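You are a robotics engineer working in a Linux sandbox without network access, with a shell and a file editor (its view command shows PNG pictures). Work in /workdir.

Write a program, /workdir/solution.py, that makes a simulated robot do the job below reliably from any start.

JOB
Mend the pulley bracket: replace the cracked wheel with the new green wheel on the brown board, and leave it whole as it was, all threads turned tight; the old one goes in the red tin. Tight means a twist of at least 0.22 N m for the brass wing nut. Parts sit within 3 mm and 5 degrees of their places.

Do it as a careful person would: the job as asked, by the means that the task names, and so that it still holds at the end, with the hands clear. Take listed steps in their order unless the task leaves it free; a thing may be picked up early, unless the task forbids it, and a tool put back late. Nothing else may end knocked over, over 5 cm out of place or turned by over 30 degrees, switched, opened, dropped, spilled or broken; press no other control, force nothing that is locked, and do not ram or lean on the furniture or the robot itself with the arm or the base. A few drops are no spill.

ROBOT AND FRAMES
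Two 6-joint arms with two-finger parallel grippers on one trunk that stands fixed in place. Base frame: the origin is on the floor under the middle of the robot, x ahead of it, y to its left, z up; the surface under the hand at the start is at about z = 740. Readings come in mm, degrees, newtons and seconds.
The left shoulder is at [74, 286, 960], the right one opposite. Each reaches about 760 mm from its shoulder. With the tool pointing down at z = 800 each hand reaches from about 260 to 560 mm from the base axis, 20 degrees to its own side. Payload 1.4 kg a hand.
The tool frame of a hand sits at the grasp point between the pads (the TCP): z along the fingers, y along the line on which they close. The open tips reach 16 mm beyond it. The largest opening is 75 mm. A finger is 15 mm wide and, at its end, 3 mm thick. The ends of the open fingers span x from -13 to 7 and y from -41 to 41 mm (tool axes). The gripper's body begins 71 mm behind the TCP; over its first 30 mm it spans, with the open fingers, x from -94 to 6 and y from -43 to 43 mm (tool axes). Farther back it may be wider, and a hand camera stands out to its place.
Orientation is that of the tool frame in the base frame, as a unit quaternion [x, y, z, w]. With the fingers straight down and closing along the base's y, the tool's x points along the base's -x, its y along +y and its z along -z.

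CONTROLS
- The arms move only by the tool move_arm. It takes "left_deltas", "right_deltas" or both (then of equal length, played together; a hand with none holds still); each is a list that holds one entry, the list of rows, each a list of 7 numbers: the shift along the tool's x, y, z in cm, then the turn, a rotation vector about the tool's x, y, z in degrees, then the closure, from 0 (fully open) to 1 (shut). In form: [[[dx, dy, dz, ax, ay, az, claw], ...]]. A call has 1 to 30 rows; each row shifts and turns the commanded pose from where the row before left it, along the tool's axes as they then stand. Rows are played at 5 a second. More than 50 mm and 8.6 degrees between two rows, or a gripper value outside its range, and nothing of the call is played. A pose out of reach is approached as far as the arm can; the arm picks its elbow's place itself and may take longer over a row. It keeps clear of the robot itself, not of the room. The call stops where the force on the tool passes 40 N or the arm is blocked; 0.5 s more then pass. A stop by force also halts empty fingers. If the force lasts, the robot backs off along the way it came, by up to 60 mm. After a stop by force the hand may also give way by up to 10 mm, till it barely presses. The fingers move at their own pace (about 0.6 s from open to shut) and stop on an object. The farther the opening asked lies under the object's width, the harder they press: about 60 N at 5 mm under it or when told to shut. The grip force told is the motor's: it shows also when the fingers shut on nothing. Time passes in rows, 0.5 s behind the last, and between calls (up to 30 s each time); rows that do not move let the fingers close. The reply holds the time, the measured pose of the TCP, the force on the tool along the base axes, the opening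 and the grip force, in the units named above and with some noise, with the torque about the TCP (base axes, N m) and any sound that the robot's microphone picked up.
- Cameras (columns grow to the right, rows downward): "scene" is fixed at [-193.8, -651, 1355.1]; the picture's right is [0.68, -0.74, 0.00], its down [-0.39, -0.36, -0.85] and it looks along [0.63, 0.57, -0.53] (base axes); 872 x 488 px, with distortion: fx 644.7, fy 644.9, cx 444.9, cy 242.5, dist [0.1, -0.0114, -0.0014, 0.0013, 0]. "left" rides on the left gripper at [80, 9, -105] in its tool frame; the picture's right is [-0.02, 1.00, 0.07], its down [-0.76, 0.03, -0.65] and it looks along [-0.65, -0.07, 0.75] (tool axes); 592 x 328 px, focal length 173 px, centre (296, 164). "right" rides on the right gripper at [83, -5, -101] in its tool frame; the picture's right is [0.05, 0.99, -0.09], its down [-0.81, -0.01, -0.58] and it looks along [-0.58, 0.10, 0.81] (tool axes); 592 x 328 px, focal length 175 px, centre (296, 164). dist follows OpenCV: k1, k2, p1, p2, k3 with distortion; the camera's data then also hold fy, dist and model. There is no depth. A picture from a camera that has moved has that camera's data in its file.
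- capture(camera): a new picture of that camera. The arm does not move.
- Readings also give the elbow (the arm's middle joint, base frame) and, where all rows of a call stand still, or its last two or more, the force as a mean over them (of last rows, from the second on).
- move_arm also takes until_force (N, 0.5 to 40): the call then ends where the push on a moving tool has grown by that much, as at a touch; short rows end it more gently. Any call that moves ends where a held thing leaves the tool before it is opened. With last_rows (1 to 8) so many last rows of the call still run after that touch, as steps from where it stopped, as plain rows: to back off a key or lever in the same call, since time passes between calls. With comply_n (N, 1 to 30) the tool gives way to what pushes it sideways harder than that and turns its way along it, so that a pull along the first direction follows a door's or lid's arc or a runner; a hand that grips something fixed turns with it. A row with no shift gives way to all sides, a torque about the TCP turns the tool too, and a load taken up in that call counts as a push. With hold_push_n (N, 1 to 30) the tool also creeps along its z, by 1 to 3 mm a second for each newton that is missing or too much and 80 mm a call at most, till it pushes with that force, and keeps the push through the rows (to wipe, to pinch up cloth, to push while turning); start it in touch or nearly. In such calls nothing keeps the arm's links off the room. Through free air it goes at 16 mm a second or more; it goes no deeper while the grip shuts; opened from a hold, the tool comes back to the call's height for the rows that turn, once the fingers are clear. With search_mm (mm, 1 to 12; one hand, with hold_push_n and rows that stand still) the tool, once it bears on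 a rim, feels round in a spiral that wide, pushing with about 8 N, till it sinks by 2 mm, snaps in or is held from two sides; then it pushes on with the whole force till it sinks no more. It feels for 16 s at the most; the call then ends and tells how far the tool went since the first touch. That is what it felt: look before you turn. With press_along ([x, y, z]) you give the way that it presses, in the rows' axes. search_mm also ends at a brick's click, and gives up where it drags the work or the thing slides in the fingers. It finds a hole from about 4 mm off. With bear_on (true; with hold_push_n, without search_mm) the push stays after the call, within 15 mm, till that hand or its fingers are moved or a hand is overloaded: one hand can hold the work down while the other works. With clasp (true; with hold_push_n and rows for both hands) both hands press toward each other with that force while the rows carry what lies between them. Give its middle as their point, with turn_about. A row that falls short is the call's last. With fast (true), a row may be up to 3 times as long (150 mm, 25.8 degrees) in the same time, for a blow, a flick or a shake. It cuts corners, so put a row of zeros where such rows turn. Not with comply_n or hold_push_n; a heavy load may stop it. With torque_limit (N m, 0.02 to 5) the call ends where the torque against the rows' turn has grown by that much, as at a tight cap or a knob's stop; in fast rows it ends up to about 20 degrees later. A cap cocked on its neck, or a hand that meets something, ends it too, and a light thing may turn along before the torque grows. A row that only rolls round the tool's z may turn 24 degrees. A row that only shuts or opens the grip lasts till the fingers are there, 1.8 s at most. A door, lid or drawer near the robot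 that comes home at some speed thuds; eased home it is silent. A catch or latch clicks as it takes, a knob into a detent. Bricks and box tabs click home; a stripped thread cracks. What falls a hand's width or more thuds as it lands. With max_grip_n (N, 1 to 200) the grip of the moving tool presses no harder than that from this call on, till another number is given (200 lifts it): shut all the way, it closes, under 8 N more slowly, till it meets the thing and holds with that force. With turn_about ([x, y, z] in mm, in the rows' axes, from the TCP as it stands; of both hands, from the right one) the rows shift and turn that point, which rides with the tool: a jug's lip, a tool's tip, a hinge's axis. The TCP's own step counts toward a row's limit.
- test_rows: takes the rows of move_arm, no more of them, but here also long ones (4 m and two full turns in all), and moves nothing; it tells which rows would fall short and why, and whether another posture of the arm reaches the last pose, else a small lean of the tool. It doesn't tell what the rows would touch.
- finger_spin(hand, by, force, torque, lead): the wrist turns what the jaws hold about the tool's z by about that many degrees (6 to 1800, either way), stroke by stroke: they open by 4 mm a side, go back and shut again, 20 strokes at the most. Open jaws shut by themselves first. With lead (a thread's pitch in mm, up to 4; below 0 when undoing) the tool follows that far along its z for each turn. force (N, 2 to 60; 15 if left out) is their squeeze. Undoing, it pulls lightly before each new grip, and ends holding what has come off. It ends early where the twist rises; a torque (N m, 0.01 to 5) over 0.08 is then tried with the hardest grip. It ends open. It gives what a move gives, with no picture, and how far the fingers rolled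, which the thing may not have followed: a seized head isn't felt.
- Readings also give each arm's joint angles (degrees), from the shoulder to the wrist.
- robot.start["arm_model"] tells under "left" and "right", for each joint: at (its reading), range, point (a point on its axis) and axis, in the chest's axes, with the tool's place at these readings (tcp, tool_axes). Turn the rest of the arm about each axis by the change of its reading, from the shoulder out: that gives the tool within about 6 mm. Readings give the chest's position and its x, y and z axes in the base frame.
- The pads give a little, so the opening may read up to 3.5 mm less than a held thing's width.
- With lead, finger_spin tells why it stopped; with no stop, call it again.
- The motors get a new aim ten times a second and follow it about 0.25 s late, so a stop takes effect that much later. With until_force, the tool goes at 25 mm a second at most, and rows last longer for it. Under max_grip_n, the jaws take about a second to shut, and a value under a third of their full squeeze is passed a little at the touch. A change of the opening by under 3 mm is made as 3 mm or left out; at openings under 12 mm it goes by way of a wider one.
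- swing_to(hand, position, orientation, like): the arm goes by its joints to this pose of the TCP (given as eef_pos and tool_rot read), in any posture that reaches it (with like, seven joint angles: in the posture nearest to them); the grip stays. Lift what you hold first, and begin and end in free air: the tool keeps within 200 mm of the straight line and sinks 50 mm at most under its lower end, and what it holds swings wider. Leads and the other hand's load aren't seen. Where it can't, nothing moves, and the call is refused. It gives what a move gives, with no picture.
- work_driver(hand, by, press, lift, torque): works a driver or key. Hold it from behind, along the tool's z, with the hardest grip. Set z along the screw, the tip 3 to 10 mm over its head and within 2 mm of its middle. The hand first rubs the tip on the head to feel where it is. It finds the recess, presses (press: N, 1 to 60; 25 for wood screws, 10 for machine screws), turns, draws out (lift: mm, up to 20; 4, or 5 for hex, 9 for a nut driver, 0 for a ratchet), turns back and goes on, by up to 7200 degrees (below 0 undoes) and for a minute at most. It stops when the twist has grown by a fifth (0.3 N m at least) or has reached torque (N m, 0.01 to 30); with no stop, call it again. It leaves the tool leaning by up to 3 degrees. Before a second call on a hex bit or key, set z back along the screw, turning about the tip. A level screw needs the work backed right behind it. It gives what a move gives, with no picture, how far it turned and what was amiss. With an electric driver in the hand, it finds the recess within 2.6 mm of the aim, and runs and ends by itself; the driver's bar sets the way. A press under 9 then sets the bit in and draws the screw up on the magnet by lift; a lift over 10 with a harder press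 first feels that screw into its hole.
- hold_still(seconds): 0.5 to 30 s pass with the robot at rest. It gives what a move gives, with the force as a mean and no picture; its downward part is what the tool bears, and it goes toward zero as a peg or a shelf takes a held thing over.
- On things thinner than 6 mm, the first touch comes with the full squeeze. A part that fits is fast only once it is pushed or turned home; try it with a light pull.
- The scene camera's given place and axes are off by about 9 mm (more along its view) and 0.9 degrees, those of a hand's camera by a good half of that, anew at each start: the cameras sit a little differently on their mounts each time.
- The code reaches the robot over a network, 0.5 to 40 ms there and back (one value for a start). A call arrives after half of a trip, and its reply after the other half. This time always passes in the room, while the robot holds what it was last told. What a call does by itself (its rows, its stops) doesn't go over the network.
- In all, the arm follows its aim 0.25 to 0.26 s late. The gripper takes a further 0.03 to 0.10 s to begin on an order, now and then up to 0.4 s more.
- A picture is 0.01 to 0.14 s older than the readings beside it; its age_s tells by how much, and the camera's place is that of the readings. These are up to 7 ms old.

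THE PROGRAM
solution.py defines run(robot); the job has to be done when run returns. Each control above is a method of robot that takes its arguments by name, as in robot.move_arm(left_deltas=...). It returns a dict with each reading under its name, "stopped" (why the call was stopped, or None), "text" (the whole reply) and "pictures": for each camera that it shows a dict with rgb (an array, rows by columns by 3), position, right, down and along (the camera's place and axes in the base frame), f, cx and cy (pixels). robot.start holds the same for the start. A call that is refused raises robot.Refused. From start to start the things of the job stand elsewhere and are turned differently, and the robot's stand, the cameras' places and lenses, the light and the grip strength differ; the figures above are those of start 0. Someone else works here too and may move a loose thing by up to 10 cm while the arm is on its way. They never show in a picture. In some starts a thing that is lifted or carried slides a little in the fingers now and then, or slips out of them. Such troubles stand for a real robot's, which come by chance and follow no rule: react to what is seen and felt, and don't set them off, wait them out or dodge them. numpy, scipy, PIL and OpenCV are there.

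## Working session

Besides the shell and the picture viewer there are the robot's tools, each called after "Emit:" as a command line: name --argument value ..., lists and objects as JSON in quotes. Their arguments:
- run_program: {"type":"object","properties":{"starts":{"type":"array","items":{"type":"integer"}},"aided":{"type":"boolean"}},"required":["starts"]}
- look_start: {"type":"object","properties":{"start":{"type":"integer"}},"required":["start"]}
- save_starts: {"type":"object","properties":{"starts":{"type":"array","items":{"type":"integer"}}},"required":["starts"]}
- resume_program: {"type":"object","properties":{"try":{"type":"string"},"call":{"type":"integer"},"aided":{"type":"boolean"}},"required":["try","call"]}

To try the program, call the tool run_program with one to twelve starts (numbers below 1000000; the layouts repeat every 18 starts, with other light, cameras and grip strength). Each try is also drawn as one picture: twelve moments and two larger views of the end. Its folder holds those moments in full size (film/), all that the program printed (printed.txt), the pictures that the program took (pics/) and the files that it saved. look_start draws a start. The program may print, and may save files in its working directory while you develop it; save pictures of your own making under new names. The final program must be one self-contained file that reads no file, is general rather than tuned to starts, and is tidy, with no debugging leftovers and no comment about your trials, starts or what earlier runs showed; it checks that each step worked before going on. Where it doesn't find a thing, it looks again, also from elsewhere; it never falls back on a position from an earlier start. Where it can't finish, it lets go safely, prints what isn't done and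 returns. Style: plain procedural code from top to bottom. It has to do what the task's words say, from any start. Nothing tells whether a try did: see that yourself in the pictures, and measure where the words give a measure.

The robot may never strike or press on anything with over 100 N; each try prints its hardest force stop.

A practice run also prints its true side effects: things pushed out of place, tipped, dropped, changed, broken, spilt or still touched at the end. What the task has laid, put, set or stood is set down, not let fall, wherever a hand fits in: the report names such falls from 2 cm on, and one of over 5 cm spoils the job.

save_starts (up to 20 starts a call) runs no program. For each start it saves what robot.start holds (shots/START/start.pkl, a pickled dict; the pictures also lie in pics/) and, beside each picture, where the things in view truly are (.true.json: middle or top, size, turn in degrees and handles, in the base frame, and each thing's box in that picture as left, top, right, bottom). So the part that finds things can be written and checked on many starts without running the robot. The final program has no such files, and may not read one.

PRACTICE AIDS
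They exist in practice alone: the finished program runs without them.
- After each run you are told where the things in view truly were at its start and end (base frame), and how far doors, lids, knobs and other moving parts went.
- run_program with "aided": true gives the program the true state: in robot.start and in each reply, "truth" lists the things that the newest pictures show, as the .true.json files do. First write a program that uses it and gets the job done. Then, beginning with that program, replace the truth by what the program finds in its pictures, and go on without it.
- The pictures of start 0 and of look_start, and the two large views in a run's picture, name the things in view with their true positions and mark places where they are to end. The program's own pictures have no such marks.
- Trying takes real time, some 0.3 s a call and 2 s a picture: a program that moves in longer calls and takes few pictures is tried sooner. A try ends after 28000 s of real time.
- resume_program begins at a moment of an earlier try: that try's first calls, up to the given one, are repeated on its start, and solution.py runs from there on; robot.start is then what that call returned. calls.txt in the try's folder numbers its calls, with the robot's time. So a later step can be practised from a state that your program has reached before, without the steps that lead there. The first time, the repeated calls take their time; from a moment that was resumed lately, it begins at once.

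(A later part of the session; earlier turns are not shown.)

Emit:
run_program --starts '[1,5,6]' --aided true

```text
start 1: the program ran to its end; ended at 136 s after 126 calls; force stops 1, the hardest at 40 N; side effects: none; picture: runs/015_start1/film.png
truly, at the start (base frame, mm): green wheel middle [528.0, -55.0, 756.0], turned -100.0 degrees; green wheel middle [516.0, -120.0, 756.0], turned -100.0 degrees; green wheel middle [499.0, -508.0, 750.0], turned -98.0 degrees; green wheel middle [492.0, -250.0, 756.0], turned -100.0 degrees; keeper bar middle [510.0, -152.0, 770.0], turned -100.0 degrees; brass wing nut middle [538.0, 0.0, 784.0], turned -100.0 degrees; thread cap middle [538.0, 0.0, 807.0], turned -100.0 degrees; brass wing nut middle [482.0, -305.0, 784.0], turned -100.0 degrees; thread cap middle [482.0, -305.0, 807.0], turned -100.0 degrees; cracked wheel middle [504.0, -185.0, 756.0], turned -100.0 degrees; red tin top [529.0, 200.0, 746.0], turned -166.0 degrees; brown board middle [470.0, -145.0, 741.0], turned -100.0 degrees; washing line bracket middle [510.0, -152.0, 777.0], turned -100.0 degrees; red tin middle [529.0, 200.0, 757.0], turned -166.0 degrees; pulley bracket leaflet middle [725.0, -137.0, 867.0], turned -106.0 degrees
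truly, at the end (base frame, mm): green wheel middle [526.0, -55.0, 756.0], turned -100.0 degrees; green wheel middle [514.0, -120.0, 756.0], turned -100.0 degrees; green wheel middle [498.0, -508.0, 750.0], turned -98.0 degrees; green wheel middle [491.0, -249.0, 756.0], turned -100.0 degrees; keeper bar middle [509.0, -152.0, 770.0], turned -100.0 degrees; brass wing nut middle [537.0, 0.0, 784.0], turned -113.0 degrees; brass wing nut middle [481.0, -305.0, 784.0], turned -100.0 degrees; thread cap middle [356.0, -323.0, 751.0], turned -105.0 degrees; cracked wheel middle [503.0, -185.0, 756.0], turned -100.0 degrees; red tin top [528.0, 200.0, 746.0], turned -166.0 degrees; washing line bracket middle [509.0, -152.0, 777.0], turned -100.0 degrees; brown board middle [470.0, -145.0, 741.0], turned -100.0 degrees; red tin middle [528.0, 200.0, 757.0], turned -166.0 degrees; pulley bracket leaflet middle [725.0, -137.0, 867.0], turned -106.0 degrees

start 5: the program ran to its end; ended at 131 s after 125 calls; force stops 0; side effects: none; picture: runs/015_start5/film.png
truly, at the start (base frame, mm): green wheel middle [510.0, 110.0, 766.0], turned -84.0 degrees; green wheel middle [517.0, 45.0, 766.0], turned -84.0 degrees; green wheel middle [525.0, -279.0, 760.0], turned -47.0 degrees; green wheel middle [530.0, -87.0, 766.0], turned -84.0 degrees; keeper bar middle [520.0, 12.0, 780.0], turned -84.0 degrees; brass wing nut middle [505.0, 166.0, 794.0], turned -84.0 degrees; thread cap middle [505.0, 166.0, 816.0], turned -84.0 degrees; brass wing nut middle [536.0, -143.0, 794.0], turned -84.0 degrees; thread cap middle [536.0, -143.0, 816.0], turned -84.0 degrees; cracked wheel middle [524.0, -21.0, 766.0], turned -84.0 degrees; red tin top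 [451.0, 342.0, 756.0], turned -95.0 degrees; hall door lever middle [377.0, -765.0, 1025.0], turned to -0.0 degrees (shut 0.0, open 40.0); red tin middle [451.0, 342.0, 767.0], turned -95.0 degrees; hall door middle [90.0, -794.0, 1003.0], turned to 0.0 degrees (shut 0.0, open 100.0)
truly, at the end (base frame, mm): green wheel middle [510.0, 110.0, 766.0], turned -84.0 degrees; green wheel middle [517.0, 44.0, 766.0], turned -84.0 degrees; green wheel middle [525.0, -279.0, 760.0], turned -47.0 degrees; green wheel middle [530.0, -87.0, 766.0], turned -84.0 degrees; keeper bar middle [520.0, 12.0, 780.0], turned -84.0 degrees; brass wing nut middle [505.0, 166.0, 794.0], turned -93.0 degrees; thread cap middle [382.0, 194.0, 761.0], turned -85.0 degrees; brass wing nut middle [535.0, -143.0, 794.0], turned -84.0 degrees; thread cap middle [419.0, -194.0, 761.0], turned -87.0 degrees; cracked wheel middle [523.0, -21.0, 766.0], turned -84.0 degrees; red tin top [451.0, 342.0, 756.0], turned -95.0 degrees; washing line bracket middle [520.0, 12.0, 787.0], turned -84.0 degrees; brown board middle [480.0, 8.0, 751.0], turned -84.0 degrees; red tin middle [451.0, 342.0, 767.0], turned -95.0 degrees; pulley bracket leaflet middle [731.0, -17.0, 877.0], turned -78.0 degrees
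truly, parts that move: hall door lever turns from 0 (shut) to 40 (open) degrees: -0 at the start, -0 to -0 on the way, -0 at the end; hall door turns from 0 (shut) to 100 (open) degrees: 0 at the start, 0 to 0 on the way, 0 at the end

start 6: the program ran to its end; ended at 45 s after 31 calls; force stops 0; side effects: none; picture: runs/015_start6/film.png
truly, at the start (base frame, mm): green wheel middle [420.0, 265.0, 768.0], turned -76.0 degrees; green wheel middle [436.0, 201.0, 768.0], turned -76.0 degrees; green wheel middle [587.0, -78.0, 760.0], turned 26.0 degrees; green wheel middle [467.0, 73.0, 768.0], turned -76.0 degrees; keeper bar middle [443.0, 169.0, 782.0], turned -76.0 degrees; brass wing nut middle [407.0, 320.0, 796.0], turned -76.0 degrees; thread cap middle [407.0, 320.0, 819.0], turned -76.0 degrees; brass wing nut middle [480.0, 18.0, 796.0], turned -76.0 degrees; thread cap middle [480.0, 18.0, 819.0], turned -76.0 degrees; cracked wheel middle [451.0, 137.0, 768.0], turned -76.0 degrees; red tin top [331.0, 521.0, 758.0], turned 64.0 degrees; hall door lever middle [409.0, -620.0, 1027.0], turned to -0.0 degrees (shut 0.0, open 40.0); washing line bracket middle [443.0, 169.0, 789.0], turned -76.0 degrees; brown board middle [404.0, 160.0, 753.0], turned -76.0 degrees; red tin middle [331.0, 521.0, 769.0], turned 64.0 degrees; hall door middle [128.0, -688.0, 1005.0], turned to 0.0 degrees (shut 0.0, open 100.0)
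truly, at the end (base frame, mm): green wheel middle [420.0, 265.0, 768.0], turned -76.0 degrees; green wheel middle [436.0, 201.0, 768.0], turned -76.0 degrees; green wheel middle [587.0, -78.0, 760.0], turned 26.0 degrees; green wheel middle [467.0, 73.0, 768.0], turned -76.0 degrees; keeper bar middle [443.0, 169.0, 782.0], turned -76.0 degrees; brass wing nut middle [407.0, 320.0, 796.0], turned -76.0 degrees; thread cap middle [407.0, 320.0, 819.0], turned -76.0 degrees; brass wing nut middle [480.0, 18.0, 796.0], turned -76.0 degrees; thread cap middle [480.0, 18.0, 819.0], turned -76.0 degrees; cracked wheel middle [451.0, 137.0, 768.0], turned -76.0 degrees; red tin top [331.0, 521.0, 758.0], turned 64.0 degrees; brown board middle [404.0, 160.0, 753.0], turned -76.0 degrees; washing line bracket middle [443.0, 169.0, 789.0], turned -76.0 degrees; pulley bracket leaflet middle [631.0, 218.0, 879.0], turned -75.0 degrees; red tin middle [331.0, 521.0, 769.0], turned 64.0 degrees
truly, parts that move: hall door lever turns from 0 (shut) to 40 (open) degrees: -0 at the start, -0 to -0 on the way, -0 at the end; hall door turns from 0 (shut) to 100 (open) degrees: 0 at the start, 0 to 0 on the way, 0 at the end
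last):
  File "solution.py", line 1460, in run
    _run(r)
    ~~~~^^^
  File "solution.py", line 1413, in run
    note('=====',title); step(*args); checkpoint()
                         ~~~~^^^^^^^
  File "solution.py", line 1114, in remove_cap
    resting = {OTHER[hand]: hold_down(OTHER[hand])}
                            ~~~~~~~~~^^^^^^^^^^^^^
  File "solution.py", line 1095, in hold_down
    travel(raised({hand: pose}, height))
    ~~~~~~^^^^^^^^^^^^^^^^^^^^^^^^^^^^^^
  File "solution.py", line 305, in travel
    raise Failed("a move was cut short")
<run_path>.Failed: a move was cut short
```

```bash
cd /workdir; dev/lg 015_start1 170 | grep -v 'look\|CHECKP' | head -90
```

```text
[0 0s] ===== find the parts
[2 2s] find left 0.96 [(0.93, 912)]
[8 9s] spot tin [1.4 1.4 4.3 4.3] 0.79 160 [-42.7 350.1 0] y25 t0 err [2.3 0 0] 0 T0
[10 11s] find right 0.87 [(0.93, 783)]
[16 18s] spot new wheel [0.6] 1.00 60 [53.7 -351.7 0] y-62 t0 err [0.3 -0.1 0] 0 T0
[16 18s] greens [[0.0, 0.0, 1.0, 1.0], [1.0, 0.0, 1.0, 1.0], [1.0, 0.0, 0.0, 0.0], [1.0, 0.0, 1.0, 1.0]]
[16 18s] ===== pull the right cap off
[27 30s] push l 40.5>42.4 F1.2
[28 30s] push l 38.5>40.5 F1.7
[29 31s] push l 36.5>39.4 F2.2
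[30 32s] hold 41 5 at [0.6 -15.9 38] dq [2.7 0 -0.2] F [0.3 -1.2 6.5] -0.02 op 0.00
[31 34s] hold 41 10 at [-0.4 -15.1 36.9] dq [5.5 -0.2 -0.1] F [3.8 -4.6 8] 0.02 op 0.00
[32 35s] hold 41 15 at [-1.9 -14 34.5] dq [8 -0.5 -0.2] F [4.3 -3.4 11.2] 0.03 op 0.00
[33 36s] hold 41 20 at [-3.1 -13.8 32.5] dq [10.1 -0.2 -0.1] F [0.7 -0.2 14.6] -0.02 op 0.00
[34 38s] hold 41 25 at [-5.4 -12.8 29.3] dq [13 -0.2 -0.3] F [2.6 -2.6 16.6] 0.02 op 0.00
[35 39s] hold 41 30 at [-6.5 -12.1 27.7] dq [16.5 -0.2 -0.4] F [4.1 -3.7 19.3] -0.02 op 0.00
[37 41s] grip right cap 14.00 0.85 [0.4 -154.8 55.5] y0 t0 err [1.4 0.4 -1] 0 T1 [1 0.1 -9.5]
[38 42s] pull 3 [([-0.1, 0.5, 35, 0.4, 0])] at [0.1 -155.2 66] dq [0.6 -0.3 0.1] F [-4.6 -1.2 -5.9] 0.02 op 13.90
[39 42s] pull 6 [([-0.1, 0.5, 35, 0.4, 0])] at [0.1 -156.2 66.7] dq [1.1 -0.3 0.1] F [0.4 -0.1 -9.8] 0.02 op 13.90
[40 43s] pull 9 [([-1.1, 0.3, 35, -0.6, 0])] at [0 -156 67.2] dq [1.6 -0.3 0.2] F [-4 -0.6 -12.9] 0.02 op 13.90
[41 44s] >> heard: pop
[41 44s] pull 12 [([-1.1, 0.3, 35, -0.6, 0])] at [1 -156.3 75] dq [0.7 -0.3 0.2] F [1.2 -0.8 -2] 0.03 op 13.90
[45 53s] load right cap 0.83 12 1.00 [1.6 0.3 -1.4 0.5 -3.4 0.1] [-120.5 -194.6 14.8] y-4 t0 err [0.5 -1 0.3] 0 T1
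[47 55s] push r 13.0>12.1 F-0.2
[48 56s] push r 11.0>9.9 F2.5
[49 57s] push r 9.0>9.6 F7.1
[53 60s] see right cap 1.00 33 [-120.3 -195.7 0] y-3 t0 err [0.4 -0.2 -0.5] 0 T0
[53 60s] ===== pull the left cap off
[66 73s] push r 40.5>42.9 F0.3
[67 74s] push r 38.5>40.7 F0.3
[68 74s] push r 36.5>39.1 F3.8
[69 76s] hold 15 5 at [-0.4 14.6 38.6] dq [0.5 0 0.1] F [-1.2 -0.3 5.8] 0.03 op 0.00
[70 77s] hold 15 10 at [0 14 37.8] dq [0.6 0.2 0.2] F [1.4 -0.2 10.5] -0.01 op 0.00
[71 78s] hold 15 15 at [-1 14.1 37.3] dq [1.5 0.2 0.2] F [-0.1 0.2 12.6] 0.01 op 0.00
[72 79s] hold 15 20 at [-1.4 13.7 36.5] dq [2 0.3 0.1] F [-0.9 0.7 13.9] 0.02 op 0.00
[73 80s] hold 15 25 at [-2.2 12.7 35.7] dq [2.2 0.2 0.1] F [-0.3 1 18.2] -0.01 op 0.00
[74 81s] hold 15 30 at [-3.9 12.7 34.6] dq [3.1 0.3 0.1] F [1.9 0.5 20.3] -0.02 op 0.00
[76 83s] grip left cap 13.90 0.77 [-0.4 154.5 55.5] y0 t0 err [-0.4 -0.5 -1] 0 T0 [1.4 -1.2 -5.8]
[77 84s] pull 3 [([-1.1, 0.3, 35, -0.6, 0])] at [-1.2 156.4 63.6] dq [0.5 0.1 0] F [8.3 -4.6 -0.6] 0.02 op 13.80
[78 85s] pull 6 [([-1.1, 0.3, 35, -0.6, 0])] at [-1.4 156.8 63.9] dq [0.4 0.2 0] F [-3.9 1.4 -4.8] -0.01 op 13.90
[79 86s] pull 9 [([-1.1, 0.3, 35, -0.6, 0])] at [-1.5 156.5 64.6] dq [0.8 0.2 0.1] F [-1 1.4 -6] -0.01 op 13.90
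[80 86s] pull 12 [([-1.1, 0.3, 35, -0.6, 0])] at [-1.7 156.2 64.9] dq [0.3 0.2 0.1] F [-8 5.6 -10.7] -0.01 op 13.90
[81 87s] >> heard: pop
[81 87s] pull 15 [([-1.1, 0.3, 35, 0.4, 0])] at [0.8 154.9 79.4] dq [0.2 0.1 0.1] F [-6.1 4.6 -1.4] -0.01 op 13.90
[85 96s] load left cap 0.80 11 1.00 [2.4 -0.8 -1.4 -0.2 -0.6 0.1] [-121.1 195.9 16.5] y-1 t1 err [-3.7 0.3 3] 0 T1
[87 98s] push l 9.2>11.9 F4.8
[91 101s] see left cap 1.00 33 [-116 194.3 0] y-1 t0 err [1.2 -1.2 -0.5] 0 T0
[91 101s] fork 12
[98 108s] nut 0.73 [0 155 31.4] y0 t0 err [1 0.1 -0.6] 0 T0
[99 109s] >> left hand out of reach, approached as far as the arm can: row 3 (row 3: the arm can't take that pose from this posture; short by 2.0 mm and 7.0 degrees)
[105 118s] >> stopped in row 3 (left hand): the torque grew by the amount asked; the commanded pose is now the measured one
[105 118s] seated True -73.22 [([-4.1, -154.8, 44, 0.4, 5]), ([-4.1, 155.3, 45, 2.4, 5])] at [-1.9 154.1 46.8] dq [0 0 0] F [-1 0.1 7.9] -0.08 op 12.40
[106 119s] tighten -74.72 2.40 at [-3.2 154.8 46.6] dq [-0.4 -0.3 1.4] F [-1.7 0.5 12.8] 0.05 op 11.30
[107 120s] tighten -76.22 1.40 at [-3 154.8 46.6] dq [-0.4 -0.4 2.3] F [1.5 -0.1 13.4] 0.12 op 11.30
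[108 120s] tighten -77.72 0.40 at [-3.3 154.3 46.5] dq [-0.1 -0.6 2.6] F [-1.8 1.8 11.9] 0.14 op 11.30
[109 121s] tighten -79.22 -0.60 at [-3.2 154.1 46.7] dq [-0.6 -0.6 2.9] F [-1.1 0.8 12.7] 0.21 op 11.10
[110 122s] tighten -80.72 -2.60 at [-3.2 154.1 46.6] dq [-0.5 -0.7 3.2] F [-5.2 3 13.1] 0.29 op 11.00
[111 123s] tighten -82.22 -3.60 at [-2.9 154.3 47.3] dq [-0.5 -0.4 3.5] F [-1.2 1 15.5] 0.32 op 10.00
[112 123s] >> stopped in row 1 (left hand): the force on the tool passed its limit at 40 N (the readings are from after the stop); the commanded pose is now the measured 
[112 123s] tighten -83.72 -3.60 at [-3 154.6 51] dq [0 0 0] F [1.6 0.4 5.7] -0.03 op 7.60
[113 124s] tighten -85.22 -3.60 at [-3.1 154.2 49.5] dq [-1 -0.4 1.8] F [-3.2 3.4 14.1] 0.12 op 7.70
[114 125s] tighten -86.72 -3.60 at [-3 154.2 49.4] dq [-1.1 -0.8 2.1] F [-2 1.9 13.9] 0.16 op 7.70
[115 126s] tighten -88.22 -3.60 at [-2.9 154.1 49.1] dq [-1.5 -0.6 2.6] F [-3.9 4.2 14.7] 0.27 op 7.80
[116 127s] tighten -89.72 -3.60 at [-2.6 154.2 49.5] dq [-1.3 -0.9 3.1] F [-1.9 2 13.3] 0.34 op 7.80
[117 128s] tighten -91.22 -5.60 at [-2.3 154.2 49.5] dq [-0.8 -0.7 3.3] F [3.5 -0.4 17] 0.40 op 7.90
[118 128s] tighten -92.72 -6.60 at [-2.3 154.1 49.4] dq [-0.6 -0.9 3.4] F [2.9 -0.9 15.3] 0.53 op 7.90
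[119 129s] tighten -94.22 -7.60 at [-2 154.2 49.2] dq [-0.8 -0.7 3.5] F [1.9 0.3 15.6] 0.43 op 7.90
[120 130s] tighten -95.72 -8.60 at [-2 154.4 49.3] dq [-0.8 -0.8 3.7] F [-2.1 2.6 15.4] 0.46 op 8.00
[121 131s] tighten -97.22 -10.60 at [-0.7 154.3 49.3] dq [-0.9 -0.4 3.4] F [2.8 -1.4 13.8] 0.50 op 8.30
[122 132s] tighten -98.72 -11.60 at [0.1 154.4 48.7] dq [-0.6 -0.2 3.2] F [-1.2 -1.1 13.9] 0.50 op 8.70
[123 132s] tighten -100.22 -12.60 at [0.2 154.6 48.6] dq [-0.7 -0.2 3.2] F [-2.2 1.2 12.3] 0.51 op 8.70
[126 136s] real 359.99 cpu 7.65
```

```bash
cd /workdir && wc -l dev/src/* dev/*.py && cat dev/src/a_head.py dev/src/b_arm.py
```

```text
   123 dev/src/a_head.py
   234 dev/src/b_arm.py
    61 dev/src/c_shapes.py
   369 dev/src/d_vision.py
   153 dev/src/e_parts.py
   140 dev/src/f_handle.py
   320 dev/src/g_job.py
    37 dev/base0.py
    51 dev/devkit.py
    23 dev/e1.py
    15 dev/e2.py
    16 dev/e3.py
    26 dev/e4.py
    39 dev/e5.py
    38 dev/e6.py
     7 dev/e7.py
     4 dev/e8.py
   126 dev/fake.py
    14 dev/mont.py
    35 dev/rv.py
    16 dev/t1.py
    37 dev/t2.py
    53 dev/t3.py
    34 dev/t4.py
    23 dev/t5.py
     8 dev/t6.py
     8 dev/t7.py
   153 dev/vis0.py
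     9 dev/x1.py
  2172 total
"""Replace the cracked wheel of the pulley bracket.

The work is planned in the board frame: its origin lies on the board under the
middle of the bracket, x points away from the robot, y along the bracket to its
wall plate, z up. Lengths are in mm, angles in degrees, poses are 4x4 matrices.
A hand's pose is that of its pinch point, just behind the fingertips.
"""
import cv2
import numpy as np
from scipy.optimize import least_squares
from scipy.spatial import ConvexHull, cKDTree
from scipy.spatial.transform import Rotation

HANDS = ("left", "right")
SIDE = {"left": 1, "right": -1}
OTHER = {"left": "right", "right": "left"}

# The arm: places of its first joints, link lengths and joint ranges.
ARM_BASE = np.array([60.0, 300.0, 960.0])
SHOULDER, UPPER_ARM, FOREARM, WRIST, FOREARM_BEND = 20.0, 264.0, 252.2, 73.8, 13.77
WRIST_TO_TCP = np.array([44.0, 0.0, 166.5])
JOINT_LOW = np.array([-145.0, -88.0, 30.0, -88.0, -88.0, -118.0])
JOINT_HIGH = np.array([145.0, 118.0, 175.0, 88.0, 88.0, 118.0])
JOINT_STIFFNESS = np.array([450.0, 450.0, 450.0, 12.0, 12.0, 12.0])
PINCH = np.array([1.0, 0.0, 11.0])
FULL_OPENING = 75.0
# Outline of a finger as its camera sees it: tool x, thickness, tool z.
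FINGER = np.array([[-39.1, 0, -33.6], [-16.4, 0, 1.8], [-3.8, 0, 16], [6.7, 0, 16],
                   [7.5, 2.5, 16], [7.3, 5.2, 2.1], [7.5, 7.4, -11.3], [7.5, 15.3, -30.2],
                   [7.5, 21.7, -45.6]])

# The bracket: places of its axles and studs, and heights of the parts' undersides.
AXLES = (-99.0, -33.0, 33.0, 99.0)
STUD_Y, STUD_TOP, AXLE_TOP = 155.0, 63.5, 30.0
WHEEL_SEAT, BAR_SEAT, NUT_SEAT, THREAD_TOP, CAP_SEAT = 6.0, 23.5, 31.5, 39.0, 55.5
PITCH = 1.25
BOARD_X, BOARD_Y, TABLE = (-150.0, 70.0), (-450.0, 450.0), -8.0

# For each kind of part: height of the pinch over its underside, width there, jaw opening.
GRASPS = {"cap": (10.0, 15.0, 32.0), "nut": (10.0, 15.6, 28.0),
          "bar": (9.0, 22.0, 36.0), "wheel": (11.5, 52.0, 61.0)}
BAR_GRASP_Y = 131.0
TIP = 9.0
CLEAR = 95.0
TIGHT = 0.45
FORK_GAP, FORK_UP, SWING = 24.0, 74.0, 100.0
PLAY = {1: 46.0, -1: 52.0}

state = {}
arms = {}
parts = {}


class Failed(Exception):
    """A step of the job did not work."""


# ---------------------------------------------------------------- geometry

def frame(rotation=np.eye(3), place=(0, 0, 0)):
    pose = np.eye(4)
    pose[:3, :3], pose[:3, 3] = rotation, place
    return pose


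def shift(x=0.0, y=0.0, z=0.0):
    return frame(place=(x, y, z))


def turn(axes, degrees):
    return Rotation.from_euler(axes, degrees, degrees=True).as_matrix()


def upright(x, y, z, yaw=0.0):
    return frame(turn("z", yaw), (x, y, z))


def inverse(pose):
    return frame(pose[:3, :3].T, -pose[:3, :3].T @ pose[:3, 3])


def apply(pose, points):
    return np.asarray(points, float) @ pose[:3, :3].T + pose[:3, 3]


def turn_vector(rotation):
    return Rotation.from_matrix(rotation).as_rotvec(degrees=True)


def turn_by(vector):
    return Rotation.from_rotvec(vector, degrees=True).as_matrix()


def difference(pose, other):
    """Shift and turn, in the outer frame, that lead from other to pose."""
    return np.r_[pose[:3, 3] - other[:3, 3], turn_vector(pose[:3, :3] @ other[:3, :3].T)]


def displaced(pose, change):
    return frame(turn_by(change[3:]) @ pose[:3, :3], pose[:3, 3] + change[:3])


def heading(vector):
    return np.degrees(np.arctan2(vector[1], vector[0]))


def wrap(angle, period=360.0):
    return (angle + period / 2) % period - period / 2


def tilt(pose):
    return np.degrees(np.arccos(np.clip(pose[2, 2], -1, 1)))


def length(vector):
    return float(np.linalg.norm(vector))


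def hand_pose(place, yaw, lean):
    """Fingers down and closing level, their tips leaning towards the heading yaw."""
    return frame(turn("ZY", [yaw, 180 - lean]), place)


# ---------------------------------------------------------------- arm model

def forward(hand, joints):
    """Pose of the pinch point in the base frame."""
    pitch = np.cumsum(joints[1:4])
    angles = np.radians(pitch - [0, FOREARM_BEND, 0])
    links = np.array([UPPER_ARM, FOREARM, WRIST])
    out, bearing = SHOULDER + links @ np.sin(angles), np.radians(joints[0])
    wrist = ARM_BASE * [1, SIDE[hand], 1] + [out * np.cos(bearing), out * np.sin(bearing),
                                             links @ np.cos(angles)]
    rotation = turn("ZYX", [joints[0], pitch[2], joints[4]]) @ turn("z", joints[5])
    return frame(rotation, wrist + rotation @ (WRIST_TO_TCP + PINCH))


def joints_for(hand, pose):
    """Joint angles for a pose in the base frame; out of reach, the elbow comes out straight."""
    rotation = pose[:3, :3]
    wrist = pose[:3, 3] - rotation @ (WRIST_TO_TCP + PINCH) - ARM_BASE * [1, SIDE[hand], 1]
    bearing = heading(wrist)
    pitch, side, roll = Rotation.from_matrix(turn("z", -bearing) @ rotation).as_euler("YXZ", True)
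    pitch %= 360
    out = np.hypot(*wrist[:2]) - SHOULDER - WRIST * np.sin(np.radians(pitch))
    up = wrist[2] - WRIST * np.cos(np.radians(pitch))
    cosine = (out ** 2 + up ** 2 - UPPER_ARM ** 2 - FOREARM ** 2) / (2 * UPPER_ARM * FOREARM)
    bend = np.arccos(np.clip(cosine, -1, 1))
    shoulder = heading([up, out]) - heading([UPPER_ARM + FOREARM * np.cos(bend),
                                             FOREARM * np.sin(bend)])
    elbow = np.degrees(bend) + FOREARM_BEND
    return np.array([bearing, shoulder, elbow, pitch - shoulder - elbow, side, roll])


def joint_errors(errors, joints):
    """What the true joint angles have over their readings: offsets and sag."""
    sag = errors[9] * (np.sin(np.radians(joints[1])) - 0.6)
    return np.r_[0, errors[4] + sag, errors[5:9]]


def to_board(hand, joints, errors):
    return inverse(upright(*errors[:4])) @ forward(hand, joints + joint_errors(errors, joints))


def motor_joints(hand, pose):
    """The joint readings at which the hand truly has this pose in the board frame."""
    arm = arms[hand]
    joints = joints_for(hand, upright(*arm["errors"][:4]) @ displaced(pose, -arm["rest"]))
    return joints - joint_errors(arm["errors"], joints)


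def where(hand):
    """True pose of the hand in the board frame."""
    arm = arms[hand]
    return displaced(to_board(hand, joints_for(hand, arm["read"]), arm["errors"]), arm["rest"])


def in_reach(hand, pose):
    joints = motor_joints(hand, pose)
    return np.all((joints > JOINT_LOW) & (joints < JOINT_HIGH))


def least_lean(hand, stations, most=38):
    """The least lean with which the hand reaches each place and heading, or None."""
    for lean in range(15, most + 1):
        if all(in_reach(hand, hand_pose(place, yaw, lean)) for place, yaw in stations):
            return lean
    return None


def bearing_to(hand, place):
    base = apply(inverse(upright(*arms[hand]["errors"][:4])), ARM_BASE * [1, SIDE[hand], 1])
    return heading(np.asarray(place)[:2] - base[:2])


def learn_pose(hand, seen):
    """Refit the board's place and the arm's joint errors to all poses seen so far."""
    arm = arms[hand]
    joints = joints_for(hand, arm["read"])
    if all(np.abs(joints - old).max() > 4 for old, _ in arm["sightings"]):
        arm["sightings"].append((joints, seen))

        def misfit(errors):
            gaps = [difference(pose, to_board(hand, old, errors)) * [1, 1, 1, 4, 4, 4]
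                    for old, pose in arm["sightings"][-30:]]
            prior = (errors[4:] - [0, 0, 0, 0, 0, 0.7]) / [0.4, 0.4, 4, 4, 4, 0.4]
            return np.concatenate(gaps + [prior])

        arm["errors"] = least_squares(misfit, arm["errors"], loss="soft_l1", max_nfev=25).x
    arm["rest"] = difference(seen, to_board(hand, joints, arm["errors"]))


# ---------------------------------------------------------------- motion

def take_readings(reply):
    for hand in HANDS:
        tcp = frame(Rotation.from_quat(reply[hand + "_tool_rot"]).as_matrix(),
                    reply[hand + "_eef_pos"])
        arms[hand].update(read=tcp @ shift(*PINCH), opening=reply[hand + "_opening"],
                          force=np.array(reply[hand + "_wrist_force"]),
                          torque=np.array(reply[hand + "_ft_torque"]))


def row_to(hand, aim):
    arm = arms[hand]
    step = shift(*PINCH) @ inverse(arm["aim"]) @ aim @ shift(*-PINCH)
    way, spin = step[:3, 3].round(1), turn_vector(step[:3, :3]).round(1)
    arm["aim"] = arm["aim"] @ shift(*-PINCH) @ frame(turn_by(spin), way) @ shift(*PINCH)
    return np.r_[way / 10, spin, 1 - arm["gap"] / FULL_OPENING].tolist()


def play(tracks, **options):
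    """Send each hand's motors through its poses in the base frame. False if that was cut short."""
    for first in range(0, max(map(len, tracks.values())), 30):
        deltas = {hand + "_deltas": [[row_to(hand, aim) for aim in aims[first:first + 30]]]
                  for hand, aims in tracks.items()}
        fast = any(length(row[:3]) > 4.9 or length(row[3:6]) > 8.5
                   for rows, in deltas.values() for row in rows)
        reply = state["robot"].move_arm(**deltas, fast=fast, **options)
        take_readings(reply)
        if reply["stopped"] or "out of reach" in reply["text"]:
            for hand in tracks:
                arms[hand]["aim"] = arms[hand]["read"]
            return False
    return True


def between(start, end, share):
    """A pose on the way from start to end; the hand swings round by its front."""
    yaws = [wrap(heading(pose[:, 1]) - 90) for pose in (start, end)]
    first, last = (turn("z", -yaw) @ pose[:3, :3] for yaw, pose in zip(yaws, (start, end)))
    leaning = turn_by(share * turn_vector(last @ first.T)) @ first
    return frame(turn("z", np.interp(share, (0, 1), yaws)) @ leaning,
                 (start + share * (end - start))[:3, 3])


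def pace(start, end, speed):
    """How much of a move is done after each of its rows, easing in and out."""
    half = difference(between(start, end, 0.5), start)
    way, swing = 2 * length(half[:3]), 2 * length(half[3:])
    if way < 5 and swing < 3:
        return [1.0]
    cruise = 5 * max(way / speed, swing / np.clip(0.7 * speed, 35, 110))
    weights = np.r_[0.5, np.ones(int(np.ceil(max(cruise - 1.3, 0)))), 0.6, 0.2]
    return np.cumsum(weights) / weights.sum()


def glide(*stops, speed=160.0):
    """Go straight from stop to stop; each holds poses in the base frame, by hand."""
    tracks = {hand: [arms[hand]["aim"]] for hand in stops[0]}
    for stop in stops:
        shares = max((pace(tracks[hand][-1], stop[hand], speed) for hand in stop), key=len)
        for hand in stop:
            tracks[hand] += [between(tracks[hand][-1], stop[hand], share) for share in shares]
    return play({hand: track[1:] for hand, track in tracks.items()})


def aim_for(hand, pose):
    return forward(hand, motor_joints(hand, pose))


def move(*stops, speed=160.0):
    """Go straight from stop to stop; each holds poses in the board frame, by hand."""
    return glide(*({hand: aim_for(hand, pose) for hand, pose in stop.items()} for stop in stops),
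                 speed=speed)


def raised(poses, by):
    return {hand: shift(z=by) @ pose for hand, pose in poses.items()}


def at_least(poses, height):
    return {hand: shift(z=max(height - pose[2, 3], 0)) @ pose for hand, pose in poses.items()}


def travel(poses, height=CLEAR):
    """Go to the poses, over the top of all that stands on the board."""
    here = {hand: where(hand) for hand in poses}
    gaps = [difference(poses[hand], here[hand]) for hand in poses]
    stops = [poses]
    if any(length(gap[:2]) > 12 or length(gap[3:]) > 25 for gap in gaps):
        stops = [at_least(end, height) for end in (here, poses)
                 if any(pose[2, 3] < height - 3 for pose in end.values())] + stops
    if not move(*stops):
        raise Failed("a move was cut short")


def settle(poses, within=0.6):
    """In free air, take out what the soft joints leave between the hands and their poses."""
    for _ in range(3):
        off = {hand: pose for hand, pose in poses.items()
               if length(difference(pose, where(hand)) * [1, 1, 0.5, 0.3, 0.3, 0.3]) > within}
        if not off:
            return
        for hand in off:
            arm = arms[hand]
            arm["aim"] = displaced(arm["aim"], 0.8 * difference(arm["read"], arm["aim"]))
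        move(off, speed=40)


def set_fingers(hands, opening, squeeze=200.0):
    for hand in hands:
        arms[hand]["gap"] = opening
    play({hand: [arms[hand]["aim"]] * 2 for hand in hands}, max_grip_n=squeeze)


def push(poses, way, force, step=3.0):
    """Go up or down by way in short steps; each hand stops where it meets the force.

    Gives the poses last asked for, and the hands that met the force."""
    resting = {hand: arms[hand]["force"][2] for hand in poses}
    poses, met = dict(poses), []
    count = int(np.ceil(abs(way) / step))
    for _ in range(count):
        going = raised({hand: poses[hand] for hand in poses if hand not in met}, way / count)
        poses.update(going)
        whole = move(going)
        met += [hand for hand in going
                if not whole or (resting[hand] - arms[hand]["force"][2]) * np.sign(way) > force]
        note("  push", *["%s %.1f>%.1f F%.1f" % (h[0], poses[h][2, 3], where(h)[2, 3], arms[h]["force"][2] - resting[h]) for h in going])  #DEV
        if len(met) == len(poses):
            break
    return poses, met


def go_home(*hands):
    travel({hand: hand_pose((-80, SIDE[hand] * 220, 110), 0, 15) for hand in hands})


def loaded_aim(hand, pose, force):
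    """The aim at which the soft joints press straight down with this force at this pose."""
    joints = motor_joints(hand, pose)
    levers = np.array([forward(hand, joints + step)[2, 3] - forward(hand, joints)[2, 3]
                       for step in 0.01 * np.eye(6)]) / np.radians(0.01) / 1000
    return forward(hand, joints - np.degrees(force * levers / JOINT_STIFFNESS))
```

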